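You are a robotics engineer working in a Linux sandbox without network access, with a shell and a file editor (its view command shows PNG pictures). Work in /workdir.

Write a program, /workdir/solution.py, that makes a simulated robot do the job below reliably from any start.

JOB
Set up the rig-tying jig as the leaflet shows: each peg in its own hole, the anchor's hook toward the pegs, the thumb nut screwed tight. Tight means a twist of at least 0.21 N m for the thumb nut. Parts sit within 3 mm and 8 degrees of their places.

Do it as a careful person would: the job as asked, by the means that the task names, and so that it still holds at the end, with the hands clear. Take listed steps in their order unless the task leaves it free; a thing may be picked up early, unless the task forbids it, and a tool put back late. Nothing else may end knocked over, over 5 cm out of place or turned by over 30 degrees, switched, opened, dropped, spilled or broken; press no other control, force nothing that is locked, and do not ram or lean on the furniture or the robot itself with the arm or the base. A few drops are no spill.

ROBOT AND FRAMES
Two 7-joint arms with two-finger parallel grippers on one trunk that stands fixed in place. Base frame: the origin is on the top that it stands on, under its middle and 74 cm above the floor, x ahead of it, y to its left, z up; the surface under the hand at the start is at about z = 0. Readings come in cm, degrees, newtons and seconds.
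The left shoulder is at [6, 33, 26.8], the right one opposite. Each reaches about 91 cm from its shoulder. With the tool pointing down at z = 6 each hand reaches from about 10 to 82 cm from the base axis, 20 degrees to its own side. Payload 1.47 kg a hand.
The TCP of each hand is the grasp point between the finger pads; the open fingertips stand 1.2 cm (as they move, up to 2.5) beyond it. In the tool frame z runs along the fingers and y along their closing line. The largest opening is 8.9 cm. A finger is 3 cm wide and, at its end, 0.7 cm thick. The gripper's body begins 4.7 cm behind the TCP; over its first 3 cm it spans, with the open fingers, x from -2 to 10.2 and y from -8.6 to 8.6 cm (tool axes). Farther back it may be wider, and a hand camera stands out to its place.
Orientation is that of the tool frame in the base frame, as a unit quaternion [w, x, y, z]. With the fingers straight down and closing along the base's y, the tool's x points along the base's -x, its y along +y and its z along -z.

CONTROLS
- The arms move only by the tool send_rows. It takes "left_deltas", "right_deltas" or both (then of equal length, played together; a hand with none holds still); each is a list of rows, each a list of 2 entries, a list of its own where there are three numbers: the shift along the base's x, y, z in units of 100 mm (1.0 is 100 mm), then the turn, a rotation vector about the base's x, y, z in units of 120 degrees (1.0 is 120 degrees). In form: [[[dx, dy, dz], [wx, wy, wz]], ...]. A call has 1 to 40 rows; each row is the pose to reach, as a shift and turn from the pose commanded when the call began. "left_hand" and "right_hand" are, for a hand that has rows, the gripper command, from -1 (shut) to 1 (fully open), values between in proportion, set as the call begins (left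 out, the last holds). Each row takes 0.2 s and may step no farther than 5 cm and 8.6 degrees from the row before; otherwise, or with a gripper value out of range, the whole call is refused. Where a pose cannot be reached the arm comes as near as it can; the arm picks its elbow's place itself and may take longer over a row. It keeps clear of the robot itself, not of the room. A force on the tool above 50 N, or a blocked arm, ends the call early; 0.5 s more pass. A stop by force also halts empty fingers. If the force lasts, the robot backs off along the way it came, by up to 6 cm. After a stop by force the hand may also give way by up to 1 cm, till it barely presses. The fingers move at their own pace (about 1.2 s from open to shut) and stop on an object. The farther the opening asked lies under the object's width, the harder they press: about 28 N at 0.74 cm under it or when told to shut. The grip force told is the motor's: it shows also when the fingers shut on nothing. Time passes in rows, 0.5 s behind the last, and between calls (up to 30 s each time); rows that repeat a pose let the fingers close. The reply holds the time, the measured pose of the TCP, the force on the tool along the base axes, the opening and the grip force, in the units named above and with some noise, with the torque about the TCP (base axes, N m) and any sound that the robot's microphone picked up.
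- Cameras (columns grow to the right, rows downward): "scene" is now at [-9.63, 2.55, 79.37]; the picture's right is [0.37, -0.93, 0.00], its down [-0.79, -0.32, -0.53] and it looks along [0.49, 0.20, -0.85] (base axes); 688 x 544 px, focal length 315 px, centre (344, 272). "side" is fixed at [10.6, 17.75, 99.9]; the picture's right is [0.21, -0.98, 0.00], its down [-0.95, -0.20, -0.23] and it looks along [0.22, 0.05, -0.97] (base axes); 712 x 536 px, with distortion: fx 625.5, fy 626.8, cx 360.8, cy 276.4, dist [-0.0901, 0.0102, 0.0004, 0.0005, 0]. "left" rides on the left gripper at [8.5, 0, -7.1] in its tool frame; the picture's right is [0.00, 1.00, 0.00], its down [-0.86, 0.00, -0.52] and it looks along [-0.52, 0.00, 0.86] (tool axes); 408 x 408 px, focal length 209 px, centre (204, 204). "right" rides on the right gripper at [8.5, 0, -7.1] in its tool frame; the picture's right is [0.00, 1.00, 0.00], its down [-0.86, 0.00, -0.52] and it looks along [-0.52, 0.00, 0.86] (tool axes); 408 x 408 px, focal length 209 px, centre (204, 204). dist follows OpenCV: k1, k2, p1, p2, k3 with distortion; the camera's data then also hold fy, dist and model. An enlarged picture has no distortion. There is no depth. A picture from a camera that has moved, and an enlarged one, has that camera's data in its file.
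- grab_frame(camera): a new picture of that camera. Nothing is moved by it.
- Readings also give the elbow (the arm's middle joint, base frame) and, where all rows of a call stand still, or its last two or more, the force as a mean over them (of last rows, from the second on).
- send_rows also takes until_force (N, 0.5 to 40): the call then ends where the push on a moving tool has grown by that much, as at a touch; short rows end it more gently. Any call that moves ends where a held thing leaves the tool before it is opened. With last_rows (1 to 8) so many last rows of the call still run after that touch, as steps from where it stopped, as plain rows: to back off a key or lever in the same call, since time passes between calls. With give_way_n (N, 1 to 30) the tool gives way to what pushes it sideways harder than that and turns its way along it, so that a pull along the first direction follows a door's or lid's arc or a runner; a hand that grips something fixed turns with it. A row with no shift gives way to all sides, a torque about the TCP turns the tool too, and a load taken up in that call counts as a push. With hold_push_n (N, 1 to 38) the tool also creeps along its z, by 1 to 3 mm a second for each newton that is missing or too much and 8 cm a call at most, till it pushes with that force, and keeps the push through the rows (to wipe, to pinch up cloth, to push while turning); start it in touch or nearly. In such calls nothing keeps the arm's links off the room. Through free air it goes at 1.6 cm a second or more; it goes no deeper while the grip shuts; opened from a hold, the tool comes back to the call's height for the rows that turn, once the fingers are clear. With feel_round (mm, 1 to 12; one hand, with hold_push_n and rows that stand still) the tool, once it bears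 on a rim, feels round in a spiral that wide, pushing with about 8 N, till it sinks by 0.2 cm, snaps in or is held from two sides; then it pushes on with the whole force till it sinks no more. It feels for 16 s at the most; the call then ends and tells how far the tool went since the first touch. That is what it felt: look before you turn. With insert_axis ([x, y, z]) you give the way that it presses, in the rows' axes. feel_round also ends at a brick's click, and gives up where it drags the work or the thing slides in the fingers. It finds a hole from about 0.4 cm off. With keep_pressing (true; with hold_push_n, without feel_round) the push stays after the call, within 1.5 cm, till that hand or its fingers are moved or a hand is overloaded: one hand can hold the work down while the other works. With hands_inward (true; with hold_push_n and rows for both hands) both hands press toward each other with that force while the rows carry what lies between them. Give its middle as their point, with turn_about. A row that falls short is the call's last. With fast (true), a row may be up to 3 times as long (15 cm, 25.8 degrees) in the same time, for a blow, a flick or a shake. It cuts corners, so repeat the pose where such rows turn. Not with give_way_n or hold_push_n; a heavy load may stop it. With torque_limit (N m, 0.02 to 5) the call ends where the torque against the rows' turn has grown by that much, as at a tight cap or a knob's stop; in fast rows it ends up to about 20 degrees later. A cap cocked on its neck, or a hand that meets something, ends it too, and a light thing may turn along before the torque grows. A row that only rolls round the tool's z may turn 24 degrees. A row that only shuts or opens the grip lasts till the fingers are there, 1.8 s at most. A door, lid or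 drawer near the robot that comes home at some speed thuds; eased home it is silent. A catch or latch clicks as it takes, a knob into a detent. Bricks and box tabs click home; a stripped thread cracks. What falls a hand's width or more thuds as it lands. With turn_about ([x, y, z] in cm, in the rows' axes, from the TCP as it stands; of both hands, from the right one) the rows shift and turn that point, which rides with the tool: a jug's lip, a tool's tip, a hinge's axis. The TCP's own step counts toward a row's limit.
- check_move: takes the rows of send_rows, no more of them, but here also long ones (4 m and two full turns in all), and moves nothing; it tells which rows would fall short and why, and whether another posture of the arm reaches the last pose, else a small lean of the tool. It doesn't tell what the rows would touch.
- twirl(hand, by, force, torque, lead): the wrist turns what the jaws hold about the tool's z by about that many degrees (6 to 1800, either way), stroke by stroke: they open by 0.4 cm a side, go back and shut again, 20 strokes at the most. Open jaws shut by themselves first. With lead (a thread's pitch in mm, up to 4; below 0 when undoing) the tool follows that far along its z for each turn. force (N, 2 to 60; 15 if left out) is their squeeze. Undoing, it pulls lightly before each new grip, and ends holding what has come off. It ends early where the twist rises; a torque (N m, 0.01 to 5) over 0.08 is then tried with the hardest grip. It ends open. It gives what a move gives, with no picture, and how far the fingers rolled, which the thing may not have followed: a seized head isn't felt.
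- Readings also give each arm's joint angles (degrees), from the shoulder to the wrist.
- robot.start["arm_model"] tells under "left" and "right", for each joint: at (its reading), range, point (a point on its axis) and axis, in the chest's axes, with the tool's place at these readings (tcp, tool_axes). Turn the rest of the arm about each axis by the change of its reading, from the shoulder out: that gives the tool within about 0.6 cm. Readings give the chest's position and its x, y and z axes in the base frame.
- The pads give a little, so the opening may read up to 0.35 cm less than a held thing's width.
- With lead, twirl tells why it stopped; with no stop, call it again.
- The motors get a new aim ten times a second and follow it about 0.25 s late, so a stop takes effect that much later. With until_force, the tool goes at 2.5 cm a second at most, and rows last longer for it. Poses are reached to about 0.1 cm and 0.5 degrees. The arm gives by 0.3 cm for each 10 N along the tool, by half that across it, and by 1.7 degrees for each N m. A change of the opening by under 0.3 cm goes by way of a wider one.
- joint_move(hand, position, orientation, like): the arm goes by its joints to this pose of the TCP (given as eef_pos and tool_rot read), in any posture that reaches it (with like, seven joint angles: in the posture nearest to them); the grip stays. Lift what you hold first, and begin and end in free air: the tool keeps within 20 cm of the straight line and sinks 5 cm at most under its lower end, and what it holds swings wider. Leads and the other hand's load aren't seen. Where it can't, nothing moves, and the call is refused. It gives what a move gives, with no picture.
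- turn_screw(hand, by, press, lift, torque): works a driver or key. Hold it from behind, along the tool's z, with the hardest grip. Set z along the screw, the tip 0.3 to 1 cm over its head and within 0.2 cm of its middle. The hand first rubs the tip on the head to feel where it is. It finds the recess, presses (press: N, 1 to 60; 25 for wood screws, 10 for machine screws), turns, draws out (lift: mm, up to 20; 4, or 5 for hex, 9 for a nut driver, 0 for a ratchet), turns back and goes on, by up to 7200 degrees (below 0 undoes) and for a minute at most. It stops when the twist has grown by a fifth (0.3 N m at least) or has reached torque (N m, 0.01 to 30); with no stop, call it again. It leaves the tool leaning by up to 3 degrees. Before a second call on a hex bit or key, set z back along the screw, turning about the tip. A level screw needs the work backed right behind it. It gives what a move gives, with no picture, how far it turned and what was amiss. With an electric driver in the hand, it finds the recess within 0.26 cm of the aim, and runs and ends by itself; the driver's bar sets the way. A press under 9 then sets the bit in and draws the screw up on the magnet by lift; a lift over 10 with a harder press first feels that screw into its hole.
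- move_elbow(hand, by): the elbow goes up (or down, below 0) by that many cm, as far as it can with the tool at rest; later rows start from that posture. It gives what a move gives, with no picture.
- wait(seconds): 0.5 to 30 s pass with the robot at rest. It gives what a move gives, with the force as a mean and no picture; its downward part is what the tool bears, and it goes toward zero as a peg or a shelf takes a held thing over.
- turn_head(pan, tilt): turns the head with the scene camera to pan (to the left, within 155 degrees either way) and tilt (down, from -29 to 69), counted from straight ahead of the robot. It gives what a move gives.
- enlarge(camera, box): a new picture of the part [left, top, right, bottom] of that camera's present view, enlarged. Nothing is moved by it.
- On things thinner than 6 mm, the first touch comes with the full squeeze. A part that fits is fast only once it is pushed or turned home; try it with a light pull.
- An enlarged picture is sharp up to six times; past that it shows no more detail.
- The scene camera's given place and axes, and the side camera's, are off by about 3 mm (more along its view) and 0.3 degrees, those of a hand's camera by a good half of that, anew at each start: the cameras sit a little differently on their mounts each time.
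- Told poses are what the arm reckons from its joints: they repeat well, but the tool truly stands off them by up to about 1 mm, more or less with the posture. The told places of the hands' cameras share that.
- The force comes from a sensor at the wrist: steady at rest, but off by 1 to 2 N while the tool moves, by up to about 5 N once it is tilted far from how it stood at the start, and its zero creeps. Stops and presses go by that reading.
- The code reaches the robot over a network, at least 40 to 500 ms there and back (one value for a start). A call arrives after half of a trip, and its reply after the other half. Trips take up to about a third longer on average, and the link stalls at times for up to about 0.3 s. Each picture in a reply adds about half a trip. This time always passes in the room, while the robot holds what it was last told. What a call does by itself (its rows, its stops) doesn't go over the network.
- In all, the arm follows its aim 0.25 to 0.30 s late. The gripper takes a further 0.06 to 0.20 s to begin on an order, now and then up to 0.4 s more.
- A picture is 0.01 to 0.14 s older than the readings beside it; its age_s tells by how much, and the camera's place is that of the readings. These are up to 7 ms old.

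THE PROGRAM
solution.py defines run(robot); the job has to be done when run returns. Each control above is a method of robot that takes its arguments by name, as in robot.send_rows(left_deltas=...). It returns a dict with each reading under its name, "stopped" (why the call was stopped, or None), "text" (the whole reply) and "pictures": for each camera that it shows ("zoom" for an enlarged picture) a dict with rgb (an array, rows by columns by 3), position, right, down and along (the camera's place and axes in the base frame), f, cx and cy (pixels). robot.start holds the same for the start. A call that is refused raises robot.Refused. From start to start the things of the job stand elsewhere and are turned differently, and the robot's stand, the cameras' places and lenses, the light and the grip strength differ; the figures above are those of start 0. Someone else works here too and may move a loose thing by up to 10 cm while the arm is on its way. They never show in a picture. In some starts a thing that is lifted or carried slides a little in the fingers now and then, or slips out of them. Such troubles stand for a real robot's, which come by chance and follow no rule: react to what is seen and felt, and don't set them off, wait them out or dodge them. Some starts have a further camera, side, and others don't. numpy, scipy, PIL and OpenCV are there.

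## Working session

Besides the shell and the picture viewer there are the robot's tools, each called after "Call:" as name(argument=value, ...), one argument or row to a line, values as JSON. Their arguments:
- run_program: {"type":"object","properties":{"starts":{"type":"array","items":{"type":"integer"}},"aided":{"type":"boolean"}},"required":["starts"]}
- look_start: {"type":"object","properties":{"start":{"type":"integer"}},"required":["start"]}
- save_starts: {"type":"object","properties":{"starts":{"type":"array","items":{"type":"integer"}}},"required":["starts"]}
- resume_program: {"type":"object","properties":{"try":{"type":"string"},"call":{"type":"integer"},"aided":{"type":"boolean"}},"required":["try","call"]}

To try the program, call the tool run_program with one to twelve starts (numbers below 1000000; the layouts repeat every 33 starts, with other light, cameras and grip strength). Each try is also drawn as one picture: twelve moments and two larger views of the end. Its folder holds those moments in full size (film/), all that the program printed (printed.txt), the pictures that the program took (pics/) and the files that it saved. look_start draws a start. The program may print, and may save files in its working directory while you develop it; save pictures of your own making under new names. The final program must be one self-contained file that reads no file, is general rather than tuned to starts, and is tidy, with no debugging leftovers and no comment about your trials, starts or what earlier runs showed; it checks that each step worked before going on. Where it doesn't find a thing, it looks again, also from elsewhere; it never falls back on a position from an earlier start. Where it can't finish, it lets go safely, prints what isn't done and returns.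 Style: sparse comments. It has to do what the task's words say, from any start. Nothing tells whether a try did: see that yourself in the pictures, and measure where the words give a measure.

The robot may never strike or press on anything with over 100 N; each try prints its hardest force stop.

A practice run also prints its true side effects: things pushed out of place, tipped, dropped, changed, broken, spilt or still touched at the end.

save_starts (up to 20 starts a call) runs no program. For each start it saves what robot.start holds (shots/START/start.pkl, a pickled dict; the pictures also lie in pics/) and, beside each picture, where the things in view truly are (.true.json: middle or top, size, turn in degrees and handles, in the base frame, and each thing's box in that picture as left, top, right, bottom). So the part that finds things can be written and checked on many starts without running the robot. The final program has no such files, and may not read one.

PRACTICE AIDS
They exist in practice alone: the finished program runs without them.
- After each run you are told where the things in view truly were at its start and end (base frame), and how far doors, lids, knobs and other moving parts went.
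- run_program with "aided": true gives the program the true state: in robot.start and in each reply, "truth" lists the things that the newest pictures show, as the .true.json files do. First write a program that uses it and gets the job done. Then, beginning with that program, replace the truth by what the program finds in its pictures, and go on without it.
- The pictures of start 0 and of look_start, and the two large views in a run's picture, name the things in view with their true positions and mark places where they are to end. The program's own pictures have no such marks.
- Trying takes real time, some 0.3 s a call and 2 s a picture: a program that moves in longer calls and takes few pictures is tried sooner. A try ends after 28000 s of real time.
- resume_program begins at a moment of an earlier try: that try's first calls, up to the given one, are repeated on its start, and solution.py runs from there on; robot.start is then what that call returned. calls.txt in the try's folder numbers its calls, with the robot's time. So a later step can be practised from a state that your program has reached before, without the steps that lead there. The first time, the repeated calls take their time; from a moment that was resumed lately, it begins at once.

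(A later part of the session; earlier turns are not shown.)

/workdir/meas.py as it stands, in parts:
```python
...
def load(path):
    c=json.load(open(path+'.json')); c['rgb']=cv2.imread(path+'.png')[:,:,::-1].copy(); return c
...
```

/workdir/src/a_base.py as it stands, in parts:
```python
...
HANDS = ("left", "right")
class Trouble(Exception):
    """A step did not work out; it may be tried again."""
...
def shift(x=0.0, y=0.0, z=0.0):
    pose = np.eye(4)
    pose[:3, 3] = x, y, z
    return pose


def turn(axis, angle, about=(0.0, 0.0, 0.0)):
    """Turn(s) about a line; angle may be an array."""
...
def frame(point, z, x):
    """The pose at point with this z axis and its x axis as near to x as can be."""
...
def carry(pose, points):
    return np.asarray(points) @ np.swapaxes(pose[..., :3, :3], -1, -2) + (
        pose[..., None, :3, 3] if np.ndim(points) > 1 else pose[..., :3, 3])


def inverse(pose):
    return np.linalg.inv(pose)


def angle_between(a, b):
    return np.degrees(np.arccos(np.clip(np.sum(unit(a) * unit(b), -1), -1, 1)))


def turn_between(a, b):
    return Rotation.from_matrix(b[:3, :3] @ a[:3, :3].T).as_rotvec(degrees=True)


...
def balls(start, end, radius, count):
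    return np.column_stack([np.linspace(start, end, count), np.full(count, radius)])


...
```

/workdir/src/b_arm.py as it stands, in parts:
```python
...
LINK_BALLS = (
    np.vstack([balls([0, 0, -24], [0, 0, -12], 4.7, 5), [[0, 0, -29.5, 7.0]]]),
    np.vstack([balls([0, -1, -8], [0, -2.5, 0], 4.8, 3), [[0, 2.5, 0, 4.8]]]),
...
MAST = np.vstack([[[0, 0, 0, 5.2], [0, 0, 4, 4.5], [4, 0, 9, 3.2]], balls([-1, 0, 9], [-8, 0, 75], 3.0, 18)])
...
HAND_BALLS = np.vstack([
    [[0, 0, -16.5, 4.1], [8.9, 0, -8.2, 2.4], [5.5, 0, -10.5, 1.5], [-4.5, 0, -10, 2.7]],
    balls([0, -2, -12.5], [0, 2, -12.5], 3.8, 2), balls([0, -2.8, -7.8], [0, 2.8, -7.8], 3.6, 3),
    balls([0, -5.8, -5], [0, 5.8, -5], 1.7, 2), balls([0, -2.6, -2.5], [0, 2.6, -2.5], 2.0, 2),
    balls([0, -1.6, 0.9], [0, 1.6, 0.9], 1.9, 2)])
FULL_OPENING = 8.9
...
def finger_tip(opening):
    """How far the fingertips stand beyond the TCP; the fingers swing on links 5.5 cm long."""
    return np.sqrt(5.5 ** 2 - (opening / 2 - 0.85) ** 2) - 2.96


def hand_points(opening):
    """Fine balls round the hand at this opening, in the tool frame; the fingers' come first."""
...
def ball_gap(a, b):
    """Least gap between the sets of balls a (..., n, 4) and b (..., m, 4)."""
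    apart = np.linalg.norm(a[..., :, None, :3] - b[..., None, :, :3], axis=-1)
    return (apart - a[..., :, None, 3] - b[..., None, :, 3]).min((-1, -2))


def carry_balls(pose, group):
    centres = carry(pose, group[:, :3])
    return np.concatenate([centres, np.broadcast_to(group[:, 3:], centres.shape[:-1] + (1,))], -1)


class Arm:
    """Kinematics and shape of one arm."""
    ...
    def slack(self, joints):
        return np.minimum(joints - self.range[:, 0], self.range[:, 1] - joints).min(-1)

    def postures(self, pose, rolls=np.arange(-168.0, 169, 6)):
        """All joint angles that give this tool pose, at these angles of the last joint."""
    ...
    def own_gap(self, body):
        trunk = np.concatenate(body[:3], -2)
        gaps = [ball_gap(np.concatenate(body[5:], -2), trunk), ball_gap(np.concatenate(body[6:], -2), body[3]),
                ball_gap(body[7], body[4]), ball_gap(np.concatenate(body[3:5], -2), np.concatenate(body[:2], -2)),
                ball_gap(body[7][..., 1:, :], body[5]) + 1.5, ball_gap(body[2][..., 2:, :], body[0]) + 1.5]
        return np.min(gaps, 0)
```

View /workdir/v/a.png

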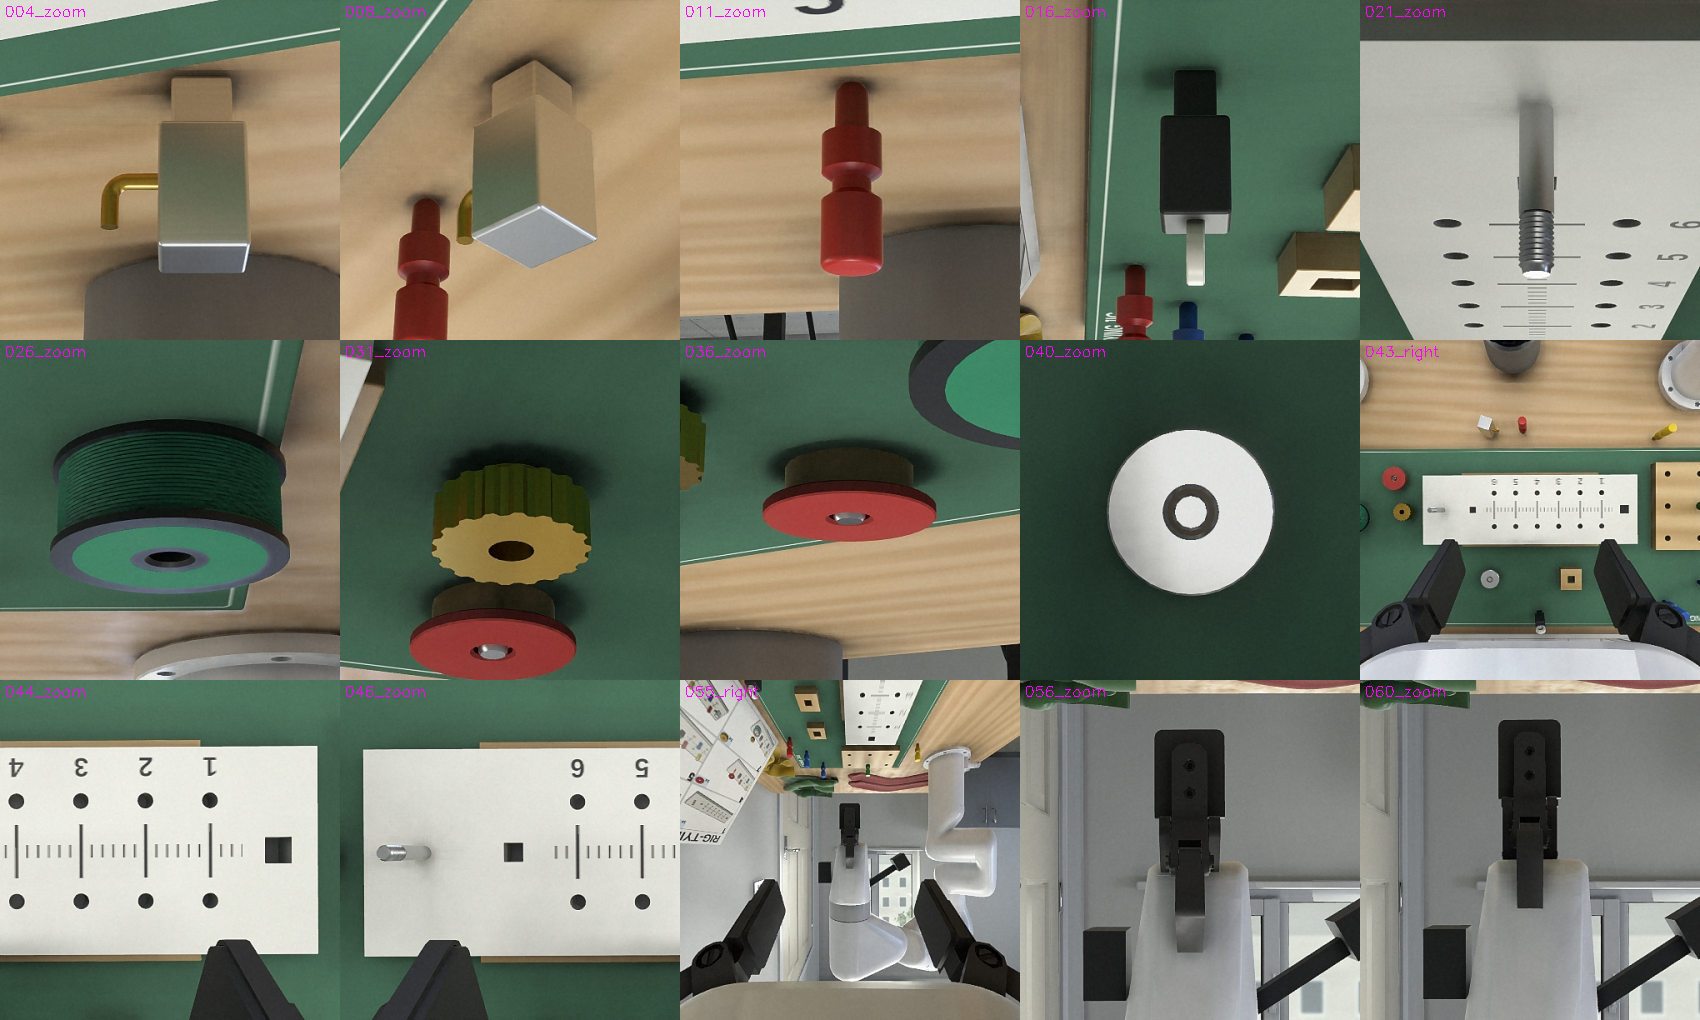

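View /workdir/v/b.png

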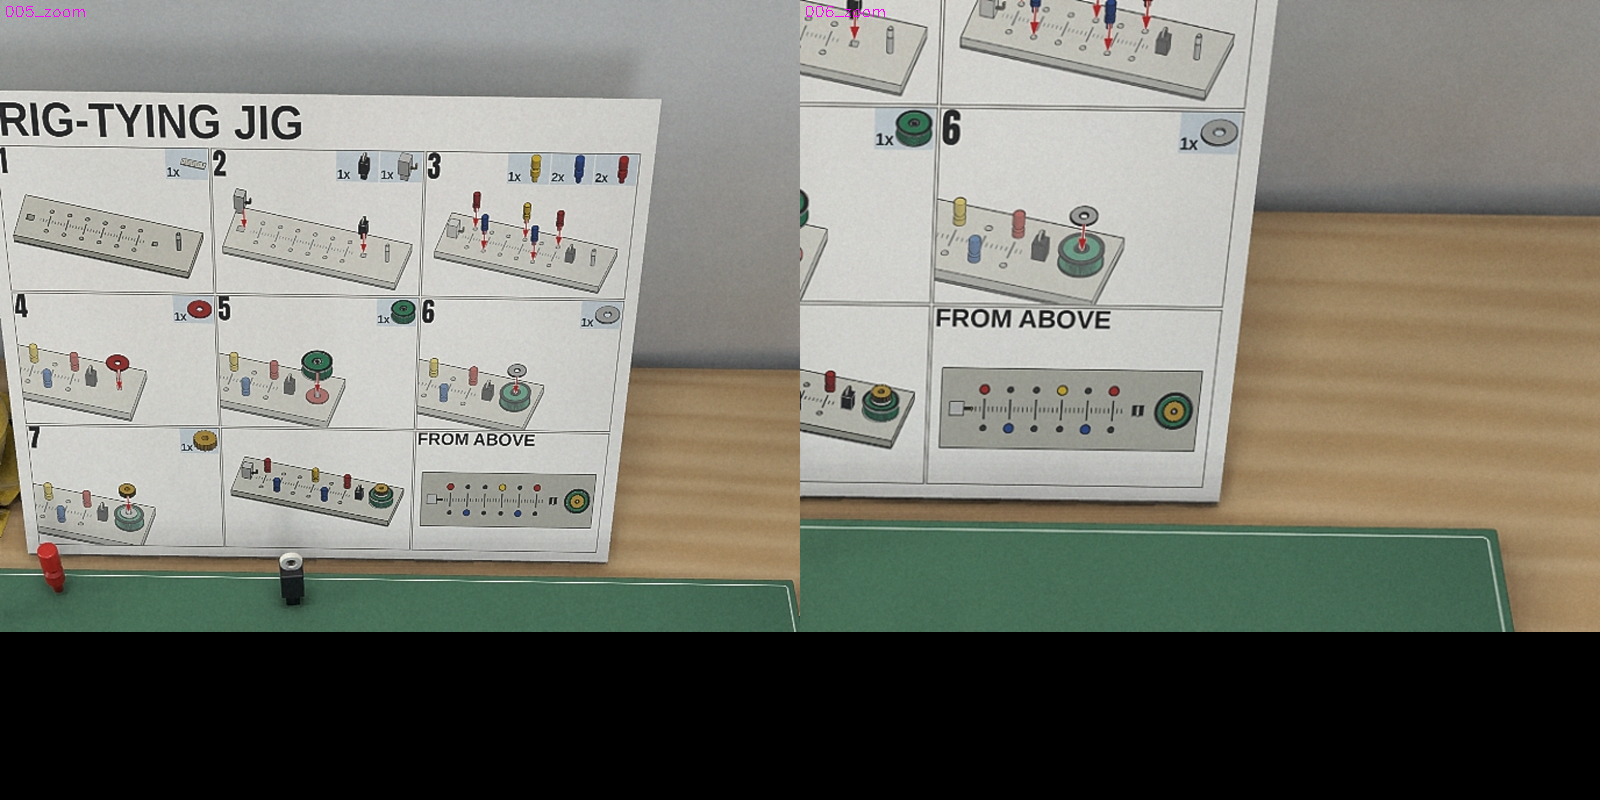

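```bash
cd /workdir; cat >> src/a_base.py <<'EOF'


def box(size, middle, paint=None):
    return SimpleNamespace(pose=shift(*middle), half=np.array(size) / 2, round=False, paint=paint)


def rod(radius, start, end, paint=None):
    """A cylinder between two points, or between two heights on the z axis."""
    start, end = (np.array(p, float) if np.ndim(p) else p * Z for p in (start, end))
    half = np.array([radius, radius, np.linalg.norm(end - start) / 2])
    return SimpleNamespace(pose=frame((start + end) / 2, end - start, [1, 0.01, 0.01]), half=half, round=True, paint=paint)


def moved(solids, pose):
    return [SimpleNamespace(**{**vars(solid), "pose": pose @ solid.pose}) for solid in solids]


def distance(solid, points):
    """Signed distance from a solid."""
    local = (points - solid.pose[:3, 3]) @ solid.pose[:3, :3]
    if solid.round:
        out = np.stack([np.hypot(local[..., 0], local[..., 1]), np.abs(local[..., 2])], -1) - solid.half[1:]
    else:
        out = np.abs(local) - solid.half
    return np.linalg.norm(np.maximum(out, 0), axis=-1) + np.minimum(out.max(-1), 0)


def solid_gap(group, solids, enough=3.0):
    """Least gap between each set of balls (..., n, 4) and the solids, told up to enough."""
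    flat = group.reshape(-1, 4)
    gap = np.full(len(flat), enough)
    for solid in solids:
        extent = np.abs(solid.pose[:3, :3]) @ solid.half + enough
        near = np.flatnonzero(flat[:, 2] - flat[:, 3] < solid.pose[2, 3] + extent[2])
        near = near[(np.abs(flat[near, :2] - solid.pose[:2, 3]) < extent[:2] + flat[near, 3:]).all(1)]
        gap[near] = np.minimum(gap[near], distance(solid, flat[near, :3]) - flat[near, 3])
    return gap.reshape(group.shape[:-1]).min(-1)


def hidden(points, eye, solids, skin=0.02):
    """Which points lie in or behind a solid, seen from eye (one place, or one for each point)."""
    covered = np.zeros(points.shape[:-1], bool)
    for solid in solids:
        start = (points - solid.pose[:3, 3]) @ solid.pose[:3, :3]
        way = (eye - points) @ solid.pose[:3, :3] + 1e-9
        half = solid.half - skin
        first, second = (-half - start) / way, (half - start) / way
        enter, leave = np.minimum(first, second), np.maximum(first, second)
        if solid.round:
            a = np.sum(way[..., :2] ** 2, -1)
            b = np.sum(way[..., :2] * start[..., :2], -1) / a
            root = np.sqrt(np.maximum(b * b - (np.sum(start[..., :2] ** 2, -1) - half[0] ** 2) / a, 0))
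            enter[..., 0], leave[..., 0] = -b - root, -b + root
        covered |= np.maximum(enter.max(-1), 0) < np.minimum(leave.min(-1), 1)
    return covered


EOF
python - <<'EOF'
import re
s=open('/workdir/src/b_arm.py').read()
s=s.replace("np.vstack([balls([0, 0, -24], [0, 0, -12], 4.7, 5), [[0, 0, -29.5, 7.0]]]),","np.array([[0, 0, -26.8, 6.4], [0, 0, -23, 5.7], [0, 0, -19, 5.2], [0, 0, -15.5, 4.8], [0, 0, -12, 4.5]]),")
open('/workdir/src/b_arm.py','w').write(s)
EOF
cat > src/c_kit.py <<'EOF'


# ---------------------------------------------------------------- the kit

# The jig's frame lies on the table under the plate's middle; x runs from the anchor to the spindle.
MAT_TOP, PLATE_TOP, SPINDLE_TOP, TENON = 1.2, 3.2, 7.2, 1.2
ANCHOR_X, GUIDE_X, SPINDLE_X = -15.6, 9.8, 14.55
HOLES = [(x, y) for y in (2.8, -2.8) for x in -11.8 + 3.6 * np.arange(6)]
THREAD_LEAD, TIGHT = 1.25, 0.21
BOARD = box((68, 32, MAT_TOP), (0, 5, MAT_TOP / 2))
PLATE = box((36, 11.6, PLATE_TOP - MAT_TOP), (0, 0, (PLATE_TOP + MAT_TOP) / 2))
SPINDLE = rod(0.4, (SPINDLE_X, 0, PLATE_TOP), (SPINDLE_X, 0, SPINDLE_TOP))
RACK = box((9.8, 15.2, 1.4), (-26.1, -0.5, 1.9))
STANDS = [rod(1.1, (7, 12, MAT_TOP), (7, 12, 2.1)), rod(1.5, (23.5, -5.5, MAT_TOP), (23.5, -5.5, 2.1))]
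SUPPORTS = [box((400, 400, 10), (0, 0, -5)), BOARD, PLATE, RACK, *STANDS,
            box((3.6, 3.6, 1.4), (-7, 12, 1.9)), box((3.6, 3.6, 1.4), (-13.5, 12, 1.9)),
            box((37.6, 13.2, 0.6), (0, 0, 1.5))]
SPARE_PEG = rod(0.9, (-29, -0.5, 2.6), (-29, -0.5, 5.9))
LEAFLET = moved([box((50, 20, 36), (0, 10, 18))], shift(0, 22, 0) @ turn(X, -32))[0]
WALL = box((400, 10, 200), (0, 46, 100))
UPRIGHT, OVER = np.eye(4), turn(Y, 180)
ON_BACK, ON_FACE, ON_SIDES = turn(Y, -90), turn(Y, 90), [turn(X, 90), turn(X, -90)]


class Kind:
    """A kind of part. Its frame lies at its foot, with z up when it is fitted."""

    def __init__(self, name, solids, pinches, rests, turns=0, depth=1.0, squeeze=1.0):
        self.name, self.solids, self.rests = name, solids, rests
        self.pinches = [(np.array(point, float), axis, width) for point, axis, width in pinches]
        self.round = turns == 0
        self.twins = turn(Z, np.arange(0, 360, 360 / (turns or 24)))
        self.depth, self.squeeze = depth, squeeze
        self.hull = np.vstack([rims(solid)[0] for solid in solids])
        self.middle = np.array([0, 0, self.hull[:, 2].max() / 2])
        self.radius = np.linalg.norm(self.hull - self.middle, axis=1).max()
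        self.flat = self.middle[2] < 0.2


def rims(solid, spacing=0.22):
    """Points along a solid's sharp edges, and the edges' directions there."""
    if solid.round:
        count = int(np.clip(2 * np.pi * solid.half[0] / spacing, 8, 48)) // 4 * 4
        ring = turn(Z, np.arange(count) * 360 / count)[:, :3]
        points = np.vstack([(ring[..., 0] + end * Z) * solid.half for end in (-1, 1)])
        ways = np.vstack([ring[..., 1]] * 2)
    else:
        points, ways = [], []
        for axis, a, b in itertools.product(range(3), (-1, 1), (-1, 1)):
            count = int(np.clip(2 * solid.half[axis] / spacing, 2, 40))
            points += [np.roll([t, a, b], axis) * solid.half for t in (np.arange(count) + 0.5) * 2 / count - 1]
            ways += [np.eye(3)[axis]] * count
    return carry(solid.pose, points), np.array(ways) @ solid.pose[:3, :3].T


def peg(colour):
    solids = [rod(0.4, 0.1, 1.2, colour), rod(0.7, 1.2, 2.2, colour), rod(0.45, 2.4, 2.8, colour),
              rod(0.7, 3.0, 4.5, colour), rod(0.275, 0, 0.1)]
    return Kind(f"{colour} peg", solids, [((0, 0, 3.75), Y, 1.4)], [UPRIGHT, ON_BACK, OVER], depth=1.5)


def washer(name, radius, thickness, paint, squeeze):
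    solids = [rod(radius, 0, thickness, paint), rod(0.52, 0, thickness)]
    return Kind(name, solids, [((0, 0, thickness / 2), Y, 2 * radius)], [UPRIGHT], depth=0.5, squeeze=squeeze)


PEGS = {colour: peg(colour) for colour in ("red", "yellow", "blue")}
ANCHOR = Kind(
    "anchor",
    [box((1.4, 1.4, 1.2), (0, 0, 0.6)), box((2, 2, 3.1), (0, 0, 2.75), "steel"),
     rod(0.2, (1, 0, 2.7), (1.75, 0, 2.7), "brass"), rod(0.2, (1.75, 0, 2.72), (2.08, 0, 3.05), "brass"),
     rod(0.2, (2.1, 0, 3.05), (2.1, 0, 3.7), "brass")],
    [((0, 0, 3.2), Y, 2.0), ((0, 0, 3.2), -Y, 2.0), ((0.65, 0, 3.3), X, 3.3), ((0.65, 0, 3.3), -X, 3.3)],
    [UPRIGHT, ON_BACK, *ON_SIDES, turn(Y, 66), turn(Y, 106), OVER], turns=1, depth=1.2)
GUIDE = Kind(
    "guide",
    [box((1, 1, 1.2), (0, 0, 0.6), "black"), box((1.6, 1.6, 2.4), (0, 0, 2.4), "black"),
     rod(0.75, (-0.2, 0, 4.35), (0.2, 0, 4.35), "white"), rod(0.4, (-0.2, 0, 4.35), (0.2, 0, 4.35))],
    [((0, 0, 2.8), Y, 1.6), ((0, 0, 2.8), X, 1.6)], [UPRIGHT, ON_BACK, ON_SIDES[0]], turns=2, depth=0.8)
FELT = washer("felt pad", 2.0, 0.3, "red", squeeze=0.3)
DISC = washer("brake disc", 1.6, 0.2, "steel", squeeze=0.5)
SPOOL = Kind(
    "spool",
    [rod(2.7, 0, 0.2, "black"), rod(2.55, 0.2, 2.0), rod(2.7, 2.0, 2.2, "black"), rod(2.2, 0, 2.2, "label"),
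     rod(0.9, 0, 2.2, "black"), rod(0.5, 0, 2.2)],
    [((0, 0, 1.1), Y, 5.4)], [UPRIGHT, ON_BACK], depth=0.8)
NUT = Kind(
    "thumb nut", [rod(0.7, 0, 0.3), rod(1.48, 0.3, 1.5, "brass"), rod(0.43, 0, 1.5)],
    [((0, 0, 0.9), Y, 3.0)], [UPRIGHT, ON_BACK, OVER], depth=0.5)


def seats(pegs):
    """The steps in the leaflet's order: what goes where, and at what height its foot meets the jig."""
    sunk = PLATE_TOP - TENON
    steps = [(ANCHOR, ANCHOR_X, 0, sunk), (GUIDE, GUIDE_X, 0, sunk)]
    steps += [(PEGS[colour], x, y, sunk) for (x, y), colour in sorted(pegs.items())]
    height = PLATE_TOP
    for kind in (FELT, SPOOL, DISC, NUT):
        steps.append((kind, SPINDLE_X, 0, height))
        height += 2 * kind.middle[2]
    return [SimpleNamespace(kind=kind, pose=shift(x, y, z), entry=PLATE_TOP if z == sunk else SPINDLE_TOP, part=None)
            for kind, x, y, z in steps]


class Bench:
    """Where the jig and the parts are believed to be."""

    def __init__(self):
        self.jig = None
        self.parts = []

    def supports(self):
        return moved(SUPPORTS, self.jig)

    def things(self, but=None):
        solids = moved([SPINDLE, SPARE_PEG, LEAFLET], self.jig)
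        for part in self.parts:
            if part is not but:
                solids += moved([solid for solid in part.kind.solids if solid.half.max() > 0.3], part.pose)
        return solids

    def room(self):
        """What an arm on its way keeps clear of."""
        low = box((400, 400, 20), (0, 0, SPINDLE_TOP + 0.3 - 10))
        if self.jig is None:
            return [low, box((40, 400, 28), (66, 0, 14))]
        return [low] + moved([LEAFLET, WALL], self.jig)

    def height(self, points):
        """Height of the surface under these points."""
        local = carry(inverse(self.jig), points)
        height = np.zeros(local.shape[:-1])
        for solid in SUPPORTS[1:-1]:
            level = np.concatenate([local[..., :2], np.full_like(local[..., :1], solid.pose[2, 3])], -1)
            height = np.maximum(height, (distance(solid, level) < 0) * (solid.pose[2, 3] + solid.half[2]))
        return height

    def settle(self, kind, poses):
        """The poses, lowered or raised till the part rests on what lies under it."""
        hull = carry(poses, kind.hull)
        poses = poses.copy()
        poses[..., 2, 3] -= (hull[..., 2] - self.height(hull)).min(-1)
        return poses
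EOF
cat > src/d_rig.py <<'EOF'


# ---------------------------------------------------------------- moving

PARKED = np.array([70.0, -15, -160, 105, 0, 60, 0])
EASY = np.array([40.0, 0, 0, 100, 0, 75, 0])
TRAVEL_HEIGHT = 9.2


class Rig:
    """The robot with its newest readings; one hand works while the other is parked."""

    def __init__(self, robot, bench):
        self.robot, self.bench, self.now = robot, bench, robot.start
        self.arms = {hand: Arm(robot.start, hand) for hand in HANDS}
        self.parked = {hand: np.vstack(arm.body(PARKED)) for hand, arm in self.arms.items()}
        self.load = {hand: np.zeros((0, 4)) for hand in HANDS}

    def call(self, name, **arguments):
        try:
            reply = getattr(self.robot, name)(**arguments)
        except self.robot.Refused as refusal:
            raise Trouble(f"{name} was refused ({refusal})") from None
        if "left_eef_pos" in reply:
            self.now = reply
        return reply

    def pose(self, hand):
        pose = shift(*self.now[f"{hand}_eef_pos"])
        pose[:3, :3] = Rotation.from_quat(np.roll(self.now[f"{hand}_tool_rot"], -1)).as_matrix()
        return pose

    def joints(self, hand):
        return np.array(self.now[f"{hand}_joint angles"], float)

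    def opening(self, hand):
        return self.now[f"{hand}_grip_width"]

    def force(self, hand):
        return np.array(self.now[f"{hand}_ft_force"])

    def rows(self, hand, pose, step):
        here = self.pose(hand)
        way, spin = pose[:3, 3] - here[:3, 3], turn_between(here, pose)
        count = int(min(max(np.linalg.norm(way) / step, np.linalg.norm(spin) / 5) + 1, 38))
        return [[(way * share / 10).tolist(), (spin * share / 120).tolist()] for share in np.arange(1, count + 1) / count]

    def can_slide(self, hand, pose):
        return "short" not in self.call("check_move", **{f"{hand}_deltas": self.rows(hand, pose, 2.0)})["text"]

    def slide(self, hand, pose, step=2.0, **options):
        """Moves the tool in a straight line; tells whether it got there."""
        rows = self.rows(hand, pose, step)
        reply = self.call("send_rows", **{f"{hand}_deltas": rows + rows[-1:]}, **options)
        return not reply["stopped"] and np.linalg.norm(self.pose(hand)[:3, 3] - pose[:3, 3]) < 0.3

    def stay(self, hand, rows=2, **options):
        return self.call("send_rows", **{f"{hand}_deltas": [[[0, 0, 0], [0, 0, 0]]] * rows}, **options)

    def set_opening(self, hand, width):
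        self.stay(hand, 1, **{f"{hand}_hand": float(np.clip(2 * width / FULL_OPENING - 1, -1, 1))})

    def hover(self, hand, pose, load=None):
        """The pose above this one from which the hand may travel."""
        group = carry_balls(pose, np.vstack([HAND_BALLS, self.load[hand] if load is None else load]))
        return shift(z=max(TRAVEL_HEIGHT - (group[:, 2] - group[:, 3]).min(), 0)) @ pose

    def rise(self, hand):
        here = self.pose(hand)
        above = self.hover(hand, here)
        if above[2, 3] > here[2, 3] + 0.3:
            self.slide(hand, above)

    def robot_gap(self, hand, body, other):
        moving = np.concatenate(body[2:], -2)
        return np.min([self.arms[hand].own_gap(body), ball_gap(moving, other), ball_gap(moving, MAST) + 2.5], 0)

    def posture(self, hand, pose, near, spread=None):
        """The best joint angles for a pose, with their cost; None where it can't be reached."""
        arm = self.arms[hand]
        found = arm.postures(pose)
        if spread:
            found = found[np.abs(found - near).max(1) < spread]
        cost = (np.abs(found - near) @ [3, 3, 3, 3, 2, 2, 1.5] + np.abs(found - EASY) @ [0, 0, 4, 0, 2, 0, 0]) / 1000
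        cost += np.maximum(25 - arm.slack(found), 0) ** 2 / 150 + np.maximum(25 - found[:, 3], 0) / 10
        order = np.argsort(cost)[:60]
        if len(order) == 0:
            return None
        found, cost = found[order], cost[order]
        body = arm.body(found)
        gap = self.robot_gap(hand, body, self.parked[other_hand(hand)])
        clear = solid_gap(np.concatenate(body[2:7], -2), self.bench.room())
        cost += np.maximum(5 - gap, 0) * 0.6 + np.maximum(3 - clear, 0) * 0.5 + np.where((gap < 1.5) | (clear < -1), np.inf, 0)
        best = cost.argmin()
        return SimpleNamespace(joints=found[best], cost=cost[best]) if cost[best] < np.inf else None

    def gaps(self, hand, joints):
        """Gaps to the robot and to the room at each of these postures."""
        arm, other = self.arms[hand], other_hand(hand)
        body = arm.body(joints)
        moving = np.concatenate(body[2:] + [carry_balls(arm.pose(joints), self.load[hand])], -2)
        return np.stack([self.robot_gap(hand, body, np.vstack(self.arms[other].body(self.joints(other)))),
                         solid_gap(moving, self.bench.room())], -1)

    def route(self, hand, goal):
        """Postures that lead to the goal by straight moves of the joints."""
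        start, arm = self.joints(hand), self.arms[hand]
        needed = np.minimum(self.gaps(hand, np.array([start, goal])).min(0) - 0.4, [3.0, 0.8])

        def free(a, b):
            return (self.gaps(hand, np.linspace(a, b, int(np.abs(a - b).max() / 6) + 3)) >= needed).all()

        if free(start, goal):
            return [goal]
        chance = np.random.default_rng(int(self.now["t"] * 10))
        for spread in (8, 15, 25, 40, 60):
            stops = start + chance.uniform(0.1, 0.9, (150, 1)) * (goal - start) + chance.normal(0, spread, (150, 7))
            stops = stops[(arm.slack(stops) > 8) & (self.gaps(hand, stops) > [3.5, 2.5]).all(1)]
            stops = stops[np.argsort(np.linalg.norm(stops - start, axis=1) + np.linalg.norm(stops - goal, axis=1))][:25]
            firsts, lasts = [], []
            for stop in stops:
                first, last = free(start, stop), free(stop, goal)
                if first and last:
                    return [stop, goal]
                firsts, lasts = firsts + [stop] * int(first), lasts + [stop] * int(last)
            for first, last in itertools.product(firsts[:5], lasts[:5]):
                if free(first, last):
                    return [first, last, goal]
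        raise Trouble(f"no way was found for the {hand} arm")

    def swing(self, hand, joints, pose=None):
        """One straight move of the joints, in pieces where the tool's path bends much."""
        path = self.arms[hand].pose(np.linspace(self.joints(hand), joints, 9))
        points = path[:, :3, 3]
        bend = np.linalg.norm(points - np.linspace(points[0], points[-1], 9), axis=1).max()
        if bend > 14 or points[:, 2].min() < points[[0, -1], 2].min() - 3.5:
            self.swing(hand, (self.joints(hand) + joints) / 2)
            return self.swing(hand, joints, pose)
        pose = path[-1] if pose is None else pose
        reply = self.call("joint_move", hand=hand, position=pose[:3, 3].tolist(), like=joints.tolist(),
                          orientation=np.roll(Rotation.from_matrix(pose[:3, :3]).as_quat(), 1).tolist())
        if np.linalg.norm(self.pose(hand)[:3, 3] - pose[:3, 3]) > 2:
            raise Trouble(f"the {hand} arm was held up ({reply['stopped']})")

    def travel(self, hand, joints, pose=None):
        self.rise(hand)
        *stops, goal = self.route(hand, joints)
        for stop in stops:
            self.swing(hand, stop)
        self.swing(hand, goal, pose)

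    def is_parked(self, hand):
        return np.abs(self.joints(hand) - PARKED).max() < 20

    def park(self, hand):
        if not self.is_parked(hand):
            self.travel(hand, PARKED)

    def go(self, hand, pose, joints):
        self.park(other_hand(hand))
        self.travel(hand, joints, pose)


def other_hand(hand):
    return HANDS[1 - HANDS.index(hand)]
EOF
cat > src/f_plan.py <<'EOF'


# ---------------------------------------------------------------- planning grips

STEEPEST, PLAY = 66.0, 1.6


def tilt_of(poses):
    return angle_between(poses[..., :3, 2], -Z)


def load_of(kind, grip):
    return np.append(carry(grip, kind.middle), kind.radius)[None]


def grips(kind):
    """Ways to hold a part: its pose in the tool frame, the width held and a cost."""
    found = []
    pitches = (0, 180) if kind.flat else (0, 15, -15, 30, -30, 45, -45, 60, -60, 75, -75, 90, -90, 120, -120, 150, -150, 180)
    for (point, axis, width), pitch in itertools.product(kind.pinches, pitches):
        pinch = turn(Y, pitch) @ inverse(frame(point, -Z, np.cross(axis, -Z)))
        for aside, depth in itertools.product((0, 0.5, -0.5, 1.0, -1.0), (1.5, 1.2, 0.8, 0.5, 0.35, 0.15)):
            if depth <= kind.depth and (depth > 0.3 or kind.flat) and not (aside and pitch % 180 == 0):
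                inset = min(depth, 1.6 - abs(aside), kind.depth)
                cost = 2.5 * (1 - inset / kind.depth) + 0.3 * abs(aside) + 2.0 * (point[0] != 0)
                found.append((shift(aside, 0, finger_tip(width) - depth) @ pinch, width, cost))
    return found


class Planner:
    """Chooses the hand, the grip and the way a part is set down."""

    def __init__(self, rig, bench):
        self.rig, self.bench = rig, bench
        self.shunned = []

    def hand_costs(self, part, tools, width, sunk=0.0):
        """Cost of having the hand at these poses round the part; infinite where it would touch something."""
        tilt = tilt_of(tools)
        cost = np.where(tilt < STEEPEST, tilt / 25, np.inf)
        fit = np.flatnonzero(tilt < STEEPEST)
        shut, wide = hand_points(width), hand_points(width + PLAY)
        group = carry_balls(shift(z=sunk) @ tools[fit], np.vstack([shut[:31], shut[38:69], wide]))
        under = solid_gap(group, self.bench.supports(), 0.5)
        beside = solid_gap(group, self.bench.things(part), 1.5)
        cost[fit] += np.where((under > 0.06) & (beside > 0.1), 1.5 * (1.5 - beside) ** 2 + 2 * np.maximum(0.25 - under, 0), np.inf)
        return cost

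    def reach(self, hand, tool, load, near):
        """The posture above a tool pose from which the hand can go straight down to it."""
        if any(h == hand and np.linalg.norm(p[:3, 3] - tool[:3, 3]) < 2 and np.linalg.norm(turn_between(p, tool)) < 20
               for h, p in self.shunned):
            return None
        above = self.rig.hover(hand, tool, load)
        high = self.rig.posture(hand, above, near)
        low = high and self.rig.posture(hand, tool, high.joints, spread=40)
        return low and SimpleNamespace(tool=tool, above=above, joints=high.joints, cost=(high.cost + low.cost) / 2)

    def placing(self, hand, part, grip, width, targets, near, costs=0.0):
        """The best of the targets for a part that is held so."""
        kind = part.kind
        tools = targets @ inverse(grip)
        cost = self.hand_costs(part, tools, width, sunk=0.6 * kind.flat) + costs
        best = None
        for i in np.argsort(cost)[:30]:
            if cost[i] >= (best.cost if best else np.inf):
                break
            way = self.reach(hand, tools[i], load_of(kind, grip), near)
            if way and (not best or way.cost + cost[i] < best.cost):
                best = SimpleNamespace(**{**vars(way), "cost": way.cost + cost[i], "target": targets[i]})
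        return best

    def picking(self, part, targets, hands=HANDS, steepest=STEEPEST, costs=0.0):
        """The best way to take a part so that it can be brought to one of the targets."""
        kind, options = part.kind, []
        poses = part.pose @ kind.twins
        for number, (grip, width, cost) in enumerate(grips(kind)):
            tools, tilt = poses @ inverse(grip), tilt_of(targets @ inverse(grip)).min()
            tools = tools[(np.abs(tools[:, 2, 1]) < 0.4) & (tilt_of(tools) < STEEPEST)]
            if tilt < steepest and len(tools):
                own = self.hand_costs(part, tools, width, sunk=0.1 * kind.flat) + cost + 3 * np.abs(tools[:, 2, 1])
                for hand, (tool, price) in itertools.product(hands, zip(tools, own)):
                    price += 1.0 * self.rig.is_parked(hand) + tilt / 25
                    options.append((price, tilt / 25, hand, number, grip, width, tool))
        best, places, tried = None, {}, 0
        for price, counted, hand, number, grip, width, tool in sorted(options, key=lambda option: option[0]):
            if price >= (best.cost if best else np.inf) or (best and tried > 60):
                break
            if places.get((hand, number), True) is None:
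                continue
            tried += 1
            near = EASY if self.rig.is_parked(hand) else self.rig.joints(hand)
            way = self.reach(hand, tool, load_of(kind, grip), near)
            if not way:
                continue
            if (hand, number) not in places:
                places[hand, number] = self.placing(hand, part, grip, width, targets, way.joints, costs)
            place = places[hand, number]
            cost = price - counted + way.cost + (place.cost if place else np.inf)
            if cost < (best.cost if best else np.inf):
                best = SimpleNamespace(**{**vars(way), "cost": cost}, hand=hand, grip=grip, width=width, place=place)
        return best
EOF
cat > build.py <<'EOF'
import sys,glob
src=''.join(open(f).read() for f in sorted(glob.glob('/workdir/src/*.py')))
for extra in sys.argv[1:]: src+='\n\n'+open(extra).read()
open('/workdir/solution.py','w').write(src)
EOF
cat > p_phys.py <<'EOF'
import time
NAMES={'hook anchor':ANCHOR,'line guide':GUIDE,'felt pad':FELT,'brake disc':DISC,'leader spool':SPOOL,'thumb nut':NUT,'red peg':PEGS['red'],'blue peg':PEGS['blue'],'yellow peg':PEGS['yellow']}
def tpose(t):
    k=NAMES[t['name']]; c=k.middle+[0.65*(k is ANCHOR),0,0]
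    return shift(*t['centre'])@turn(Z,t['yaw'])@shift(*-c)
def run(robot):
    np.set_printoptions(precision=2,suppress=True,linewidth=150)
    bench=Bench(); rig=Rig(robot,bench); pl=Planner(rig,bench)
    log=open('log.txt','w')
    oc=rig.call
    def call(name,**k):
        t=time.time(); r=oc(name,**k)
        print(name,{a:b for a,b in k.items() if 'deltas' not in a and a not in('position','orientation','like')},'%.1fs'%(time.time()-t),r.get('t'),r.get('stopped'),[l for l in r['text'].split('\n') if not l.startswith(('t:','left_','right_','chest','head','truth'))and len(l)<400][:3],file=log,flush=True)
        return r
    rig.call=call
    for h in HANDS: rig.park(h)
    tr=rig.call('grab_frame',camera='scene')['truth']
    for t in tr:
        if t['name']=='jig base': bench.jig=shift(t['centre'][0],t['centre'][1],0)@turn(Z,t['yaw'])
        if t['name'] in NAMES: bench.parts.append(SimpleNamespace(kind=NAMES[t['name']],pose=tpose(t),seated=False))
    pegs={HOLES[0]:'red',HOLES[3]:'yellow',HOLES[5]:'red',HOLES[7]:'blue',HOLES[10]:'blue'}
    def st(h,tag): print('  ',tag,rig.pose(h)[:3,3],'F',rig.force(h),'w',rig.opening(h),rig.now[h+'_finger_force'],rig.now['stopped'],file=log,flush=True)
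    def truth(h,part,near):
        ts=[t for t in rig.call('grab_frame',camera=h)['truth'] if NAMES.get(t['name']) is part.kind]
        t=min(ts,key=lambda t:np.linalg.norm(np.array(t['centre'])-near)); print('   truth',t['centre'],t['yaw'],t['tilt'],t['foot_top_z'],file=log); return tpose(t)
    for seat in seats(pegs):
        k=seat.kind
        c=[p for p in bench.parts if p.kind is k and not p.seated]
        if not c: print('none',k.name); continue
        part=c[0]; targets=bench.jig@seat.pose@k.twins
        t0=time.time(); plan=pl.picking(part,targets); 
        if not plan: print('no plan',k.name); continue
        h=plan.hand; print(k.name,h,'plan %.1fs cost %.1f'%(time.time()-t0,plan.cost),plan.grip[:3,3],tilt_of(plan.tool),plan.joints.round(),file=log)
        rig.go(h,plan.above,plan.joints); rig.set_opening(h,plan.width+PLAY)
        P=truth(h,part,part.pose[:3,3]); d=P[:3,3]-part.pose[:3,3]; d[2]=0
        if np.linalg.norm(d)>.3:
            part.pose=P; plan=pl.picking(part,targets); h=plan.hand; rig.go(h,plan.above,plan.joints); rig.set_opening(h,plan.width+PLAY)
        print('  can',rig.can_slide(h,plan.tool),file=log)
        rig.slide(h,shift(z=2.5)@plan.tool); rig.slide(h,plan.tool,.4,until_force=6); st(h,'at'); print('   err',rig.pose(h)[:3,3]-plan.tool[:3,3],turn_between(rig.pose(h),plan.tool),file=log)
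        rig.set_opening(h,plan.width-k.squeeze); st(h,'shut')
        rig.load[h]=load_of(k,plan.grip); rig.rise(h); st(h,'up'); truth(h,part,carry(rig.pose(h)@plan.grip,k.middle)); print('   exp',carry(rig.pose(h)@plan.grip,k.middle),file=log)
        pc=pl.placing(h,part,plan.grip,plan.width,targets,rig.joints(h))
        up=seat.entry-seat.pose[2,3]
        above=pc.above if pc.above[2,3]>pc.tool[2,3]+up+.8 else shift(z=up+.8)@pc.tool
        rig.go(h,above,pc.joints)
        rig.slide(h,shift(z=up+.6)@pc.tool); rig.slide(h,shift(z=up+.6)@pc.tool); st(h,'over'); truth(h,part,carry(rig.pose(h)@plan.grip,k.middle)); print('   exp',carry(rig.pose(h)@plan.grip,k.middle),file=log)
        ok=rig.slide(h,shift(z=up-.6)@pc.tool,.1,until_force=4); st(h,'in1'); print('   left',rig.pose(h)[2,3]-pc.tool[2,3],file=log)
        if k is not NUT:
            if not ok:
                r=rig.stay(h,2,hold_push_n=8,feel_round=3); st(h,'felt'); print('   left',rig.pose(h)[2,3]-pc.tool[2,3],file=log)
            g=rig.pose(h); g[2,3]=pc.tool[2,3]+(.5 if k.flat else -.3)
            rig.slide(h,g,.15,until_force=8); st(h,'in2'); print('   left',rig.pose(h)[2,3]-pc.tool[2,3],file=log)
            if not k.flat:
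                rig.stay(h,6,hold_push_n=12); st(h,'push'); print('   left',rig.pose(h)[2,3]-pc.tool[2,3],file=log)
        else:
            truth(h,part,pc.target[:3,3])
            for i in range(5):
                r=rig.call('twirl',hand=h,by=1440,lead=1.25,torque=.3); st(h,'twirl'); print('   left',rig.pose(h)[2,3]-pc.tool[2,3],r['text'][:400].replace('\n',' | '),rig.now[h+'_wrist_torque'],file=log); truth(h,part,pc.target[:3,3])
                if rig.pose(h)[2,3]-pc.tool[2,3]<.1: break
        rig.set_opening(h,plan.width+PLAY); rig.load[h]=np.zeros((0,4)); rig.rise(h)
        part.pose=pc.target; part.seated=True; truth(h,part,pc.target[:3,3]); print('   goal',carry(pc.target,k.middle),file=log)
    for h in HANDS: rig.park(h)
EOF
python build.py p_phys.py && python - <<'EOF'
import sys,time; sys.path.insert(0,'/workdir')
from solution import *
import pickle,json
np.set_printoptions(precision=2,suppress=True,linewidth=150)
class R: 
    start=pickle.load(open('/workdir/shots/11/start.pkl','rb'))
bench=Bench(); rig=Rig(R,bench); pl=Planner(rig,bench)
for h in HANDS:
    t=time.time(); print(rig.route(h,PARKED),time.time()-t)
import glob
th={}
for f in glob.glob('/workdir/shots/11/pics/*.true.json'):
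    for t in json.load(open(f))['things']: th[t['name'],tuple(t['centre'])]=t
for t in th.values():
    if t['name']=='jig base': bench.jig=shift(t['centre'][0],t['centre'][1],0)@turn(Z,t['yaw'])
    if t['name'] in NAMES: bench.parts.append(SimpleNamespace(kind=NAMES[t['name']],pose=tpose(t),seated=False))
pegs={HOLES[0]:'red',HOLES[3]:'yellow',HOLES[5]:'red',HOLES[7]:'blue',HOLES[10]:'blue'}
for seat in seats(pegs):
    k=seat.kind; c=[p for p in bench.parts if p.kind is k and not p.seated]
    if not c: continue
    part=c[0]; t0=time.time(); plan=pl.picking(part,bench.jig@seat.pose@k.twins)
    if not plan: print(k.name,'none'); continue
    print(k.name,part.pose[:3,3],plan.hand,'%.1fs cost %.1f'%(time.time()-t0,plan.cost),plan.grip[:3,3],tilt_of(plan.tool).round(),plan.joints.round(),plan.place.joints.round())
    part.pose=plan.place.target; part.seated=True
EOF
```

```text
[array([ 73.32, -37.65, -50.58, 115.13,  16.04,  68.9 , -68.59]), array([ 65.49, -20.03, -95.24,  76.5 ,  -2.89,  56.99, -85.45]), array([  70.,  -15., -160.,  105.,    0.,   60.,    0.])] 0.6762087345123291
[array([ 40.91, -10.29, -58.24, 103.46,   4.95,  67.49, -88.13]), array([  70.,  -15., -160.,  105.,    0.,   60.,    0.])] 0.24161577224731445
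anchor [16.1  -4.32  0.05] right 1.3s cost 1.0 [0.   0.   4.54] 0.0 [ 74. -26.  -3. 157.  -2.  50.   0.] [ 78.  24. -15. 100.   7.  57. 150.]
guide [48.7   4.6   1.25] right 0.6s cost 0.5 [0.   0.   4.54] 0.0 [  40.   24.    2.  101.   -1.   56. -144.] [ 50. -14.  -3. 148.  -1.  46. -42.]
red peg [49.3  21.2   1.25] right 1.4s cost 0.6 [0.   0.   4.79] 0.0 [  52.   53.   -1.   51.    1.   75. -144.] [ 62.  20.  -2. 106.   1.  54.  90.]
blue peg [46.7  26.8   1.25] left 1.5s cost 0.9 [0.   0.   4.79] 0.0 [  55.   -6.  -46.  137.   -6.   47. -102.] [ 57. -26. -12. 157.  -7.  49. -54.]
yellow peg [17.2  25.9   0.05] right 2.1s cost 2.2 [0.   0.   4.79] 0.0 [  73.   30.    8.   91.   -4.   59. -114.] [ 52.   4.   1. 127.  -0.  49.  -6.]
blue peg [43.2  33.    1.25] left 1.6s cost 0.9 [0.   0.   4.79] 0.0 [  75.  -37.  -71.  142.  -41.   59. -138.] [ 59.  -8.  -2. 141.  -0.  47. -18.]
red peg [15.9   1.8   0.05] left 1.9s cost 0.7 [0.   0.   4.79] 0.0 [  92.  -22.  -20.  153.  -10.   48. -138.] [ 40.   3.  13. 129.  -1.  48. -96.]
felt pad [ 24.7  -20.5    2.15] left 0.4s cost 0.5 [0.   0.   2.07] 0.0 [  75.   24.   -5.  102.    3.   54. -126.] [ 68.  14.  -7. 117.   2.  50. -60.]
spool [ 31.5 -28.5   1.2] left 1.5s cost 1.2 [0.   0.   2.52] 0.0 [  67.   45.    1.   68.   -1.   68. -132.] [ 68.  13.  -7. 117.   2.  50. -60.]
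brake disc [42.2 -4.   2.1] right 1.2s cost 2.9 [0.   0.   2.09] 0.0 [  36.    7.    3.  127.   -0.   47. -126.] [ 43. -20.  -1. 155.  -1.  45. -48.]
thumb nut [ 30.5  -18.9    1.25] left 2.0s cost 2.2 [0.  0.  2.9] 0.0 [ 69.  25.  -5. 100.   3.  55. -60.] [ 68.  14.  -7. 117.   2.  50. -60.]
```

Call:
run_program(
  starts=[11,6],
  aided=true,
)

```text
start 11: the program crashed; ended at 14 s after 6 calls; force stops 0; side effects: none; picture: runs/008_start11/film.png
truly, at the start (base frame, cm): red peg middle [49.3, 21.2, 3.5], turned -150.0 degrees; blue peg middle [46.7, 26.8, 3.5], turned 110.0 degrees; yellow peg middle [17.2, 25.9, 2.3], turned -134.0 degrees; blue peg middle [43.2, 33.0, 3.5], turned 130.0 degrees; red peg middle [15.9, 1.8, 2.3], turned -8.0 degrees; hook anchor middle [16.3, -3.7, 2.2], turned 72.0 degrees; line guide middle [48.7, 4.6, 3.8], turned 6.0 degrees; felt pad middle [24.7, -20.5, 2.3], turned -90.0 degrees; leader spool middle [31.5, -28.5, 2.3], turned 55.0 degrees; brake disc middle [42.2, -4.0, 2.2], turned -90.0 degrees; thumb nut middle [30.5, -18.9, 2.0], turned -48.0 degrees; green peg middle [29.7, 32.0, 3.6], turned -90.0 degrees; jig kit board middle [35.2, 3.0, 1.3], turned -90.0 degrees; jig leaflet middle [62.7, 3.0, 13.3], turned -90.0 degrees; jig base middle [30.2, 3.0, 4.2], turned -90.0 degrees; yellow reel cloth middle [62.4, 33.5, 1.4], its own corners [[54.8, 42.9, 0.1], [53.9, 26.5, 0.1], [68.3, 25.3, 0.1], [69.6, 43.9, 0.1]], 37% lying open
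truly, at the end (base frame, cm): red peg middle [49.3, 21.2, 3.5], turned -150.0 degrees; blue peg middle [46.7, 26.8, 3.5], turned 110.0 degrees; yellow peg middle [17.2, 25.9, 2.3], turned -134.0 degrees; blue peg middle [43.2, 33.0, 3.5], turned 130.0 degrees; red peg middle [15.9, 1.8, 2.3], turned -8.0 degrees; hook anchor middle [16.3, -3.7, 2.2], turned 72.0 degrees; line guide middle [48.7, 4.6, 3.8], turned 6.0 degrees; felt pad middle [24.7, -20.5, 2.3], turned -90.0 degrees; leader spool middle [31.5, -28.5, 2.3], turned 55.0 degrees; brake disc middle [42.2, -4.0, 2.2], turned -90.0 degrees; thumb nut middle [30.5, -18.9, 2.0], turned -48.0 degrees; red boot sock middle [17.7, 54.4, 0.5], its own corners (two of the hem, then the upper outer ends) [[35.7, 50.1, 0.8], [18.3, 62.8, 0.3], [-1.6, 52.8, 0.3], [2.0, 46.5, 1.2]], the middle of its top edge [20.5, 53.3, 0.6], 100% lying open; red boot sock middle [17.7, 48.1, 0.3], its own corners (two of the hem, then the upper outer ends) [[35.8, 43.8, 0.6], [18.3, 56.5, 0.1], [-1.8, 46.6, 0.2], [2.0, 40.0, 0.6]], the middle of its top edge [20.5, 47.0, 0.2], 100% lying open
Traceback (most recent call last):
  File "solution.py", line 714, in run
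    part=c[0]; targets=bench.jig@seat.pose@k.twins
                       ~~~~~~~~~^~~~~~~~~~
ValueError: matmul: Input operand 0 does not have enough dimensions (has 0, gufunc core with signature (n?,k),(k,m?)->(n?,m?) requires 1)

start 6: the program crashed; ended at 15 s after 7 calls; force stops 0; side effects: none; picture: runs/008_start6/film.png
truly, at the start (base frame, cm): red peg middle [47.2, 10.3, 3.5], turned 56.0 degrees; blue peg middle [47.8, 29.8, 3.5], turned -47.0 degrees; yellow peg middle [39.2, 10.7, 3.5], turned 16.0 degrees; blue peg middle [20.8, 6.0, 3.5], turned 149.0 degrees; red peg middle [19.7, 1.1, 3.5], turned -57.0 degrees; hook anchor middle [47.2, 23.5, 3.4], turned 65.0 degrees; line guide middle [48.2, -17.1, 3.8], turned -128.0 degrees; felt pad middle [24.7, -20.5, 2.3], turned -90.0 degrees; leader spool middle [41.9, 5.4, 2.3], turned 89.0 degrees; brake disc middle [42.2, -4.0, 2.2], turned -90.0 degrees; thumb nut middle [49.4, -11.0, 2.0], turned -63.0 degrees; jig leaflet middle [62.7, 3.0, 13.3], turned -90.0 degrees; jig base middle [30.2, 3.0, 4.2], turned -90.0 degrees; jig kit board middle [35.2, 3.0, 1.3], turned -90.0 degrees; green peg middle [29.7, 32.0, 3.6], turned -90.0 degrees
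truly, at the end (base frame, cm): red peg middle [47.2, 10.3, 3.5], turned 56.0 degrees; blue peg middle [47.8, 29.8, 3.5], turned -47.0 degrees; yellow peg middle [39.2, 10.7, 3.5], turned 16.0 degrees; blue peg middle [20.8, 6.0, 3.5], turned 149.0 degrees; red peg middle [19.7, 1.1, 3.5], turned -57.0 degrees; hook anchor middle [47.2, 23.5, 3.4], turned 65.0 degrees; line guide middle [48.2, -17.1, 3.8], turned -128.0 degrees; felt pad middle [24.7, -20.5, 2.3], turned -90.0 degrees; leader spool middle [41.9, 5.4, 2.3], turned 89.0 degrees; brake disc middle [42.2, -4.0, 2.2], turned -90.0 degrees; thumb nut middle [49.4, -11.0, 2.0], turned -63.0 degrees; red boot sock middle [17.7, 54.4, 0.5], its own corners (two of the hem, then the upper outer ends) [[35.7, 50.1, 0.8], [18.3, 62.8, 0.3], [-1.6, 52.8, 0.3], [2.0, 46.5, 1.2]], the middle of its top edge [20.5, 53.3, 0.6], 100% lying open; red boot sock middle [17.7, 48.1, 0.3], its own corners (two of the hem, then the upper outer ends) [[35.8, 43.8, 0.6], [18.3, 56.5, 0.1], [-1.8, 46.6, 0.2], [2.0, 40.0, 0.6]], the middle of its top edge [20.5, 47.0, 0.2], 100% lying open
Traceback (most recent call last):
  File "solution.py", line 714, in run
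    part=c[0]; targets=bench.jig@seat.pose@k.twins
                       ~~~~~~~~~^~~~~~~~~~
ValueError: matmul: Input operand 0 does not have enough dimensions (has 0, gufunc core with signature (n?,k),(k,m?)->(n?,m?) requires 1)
```

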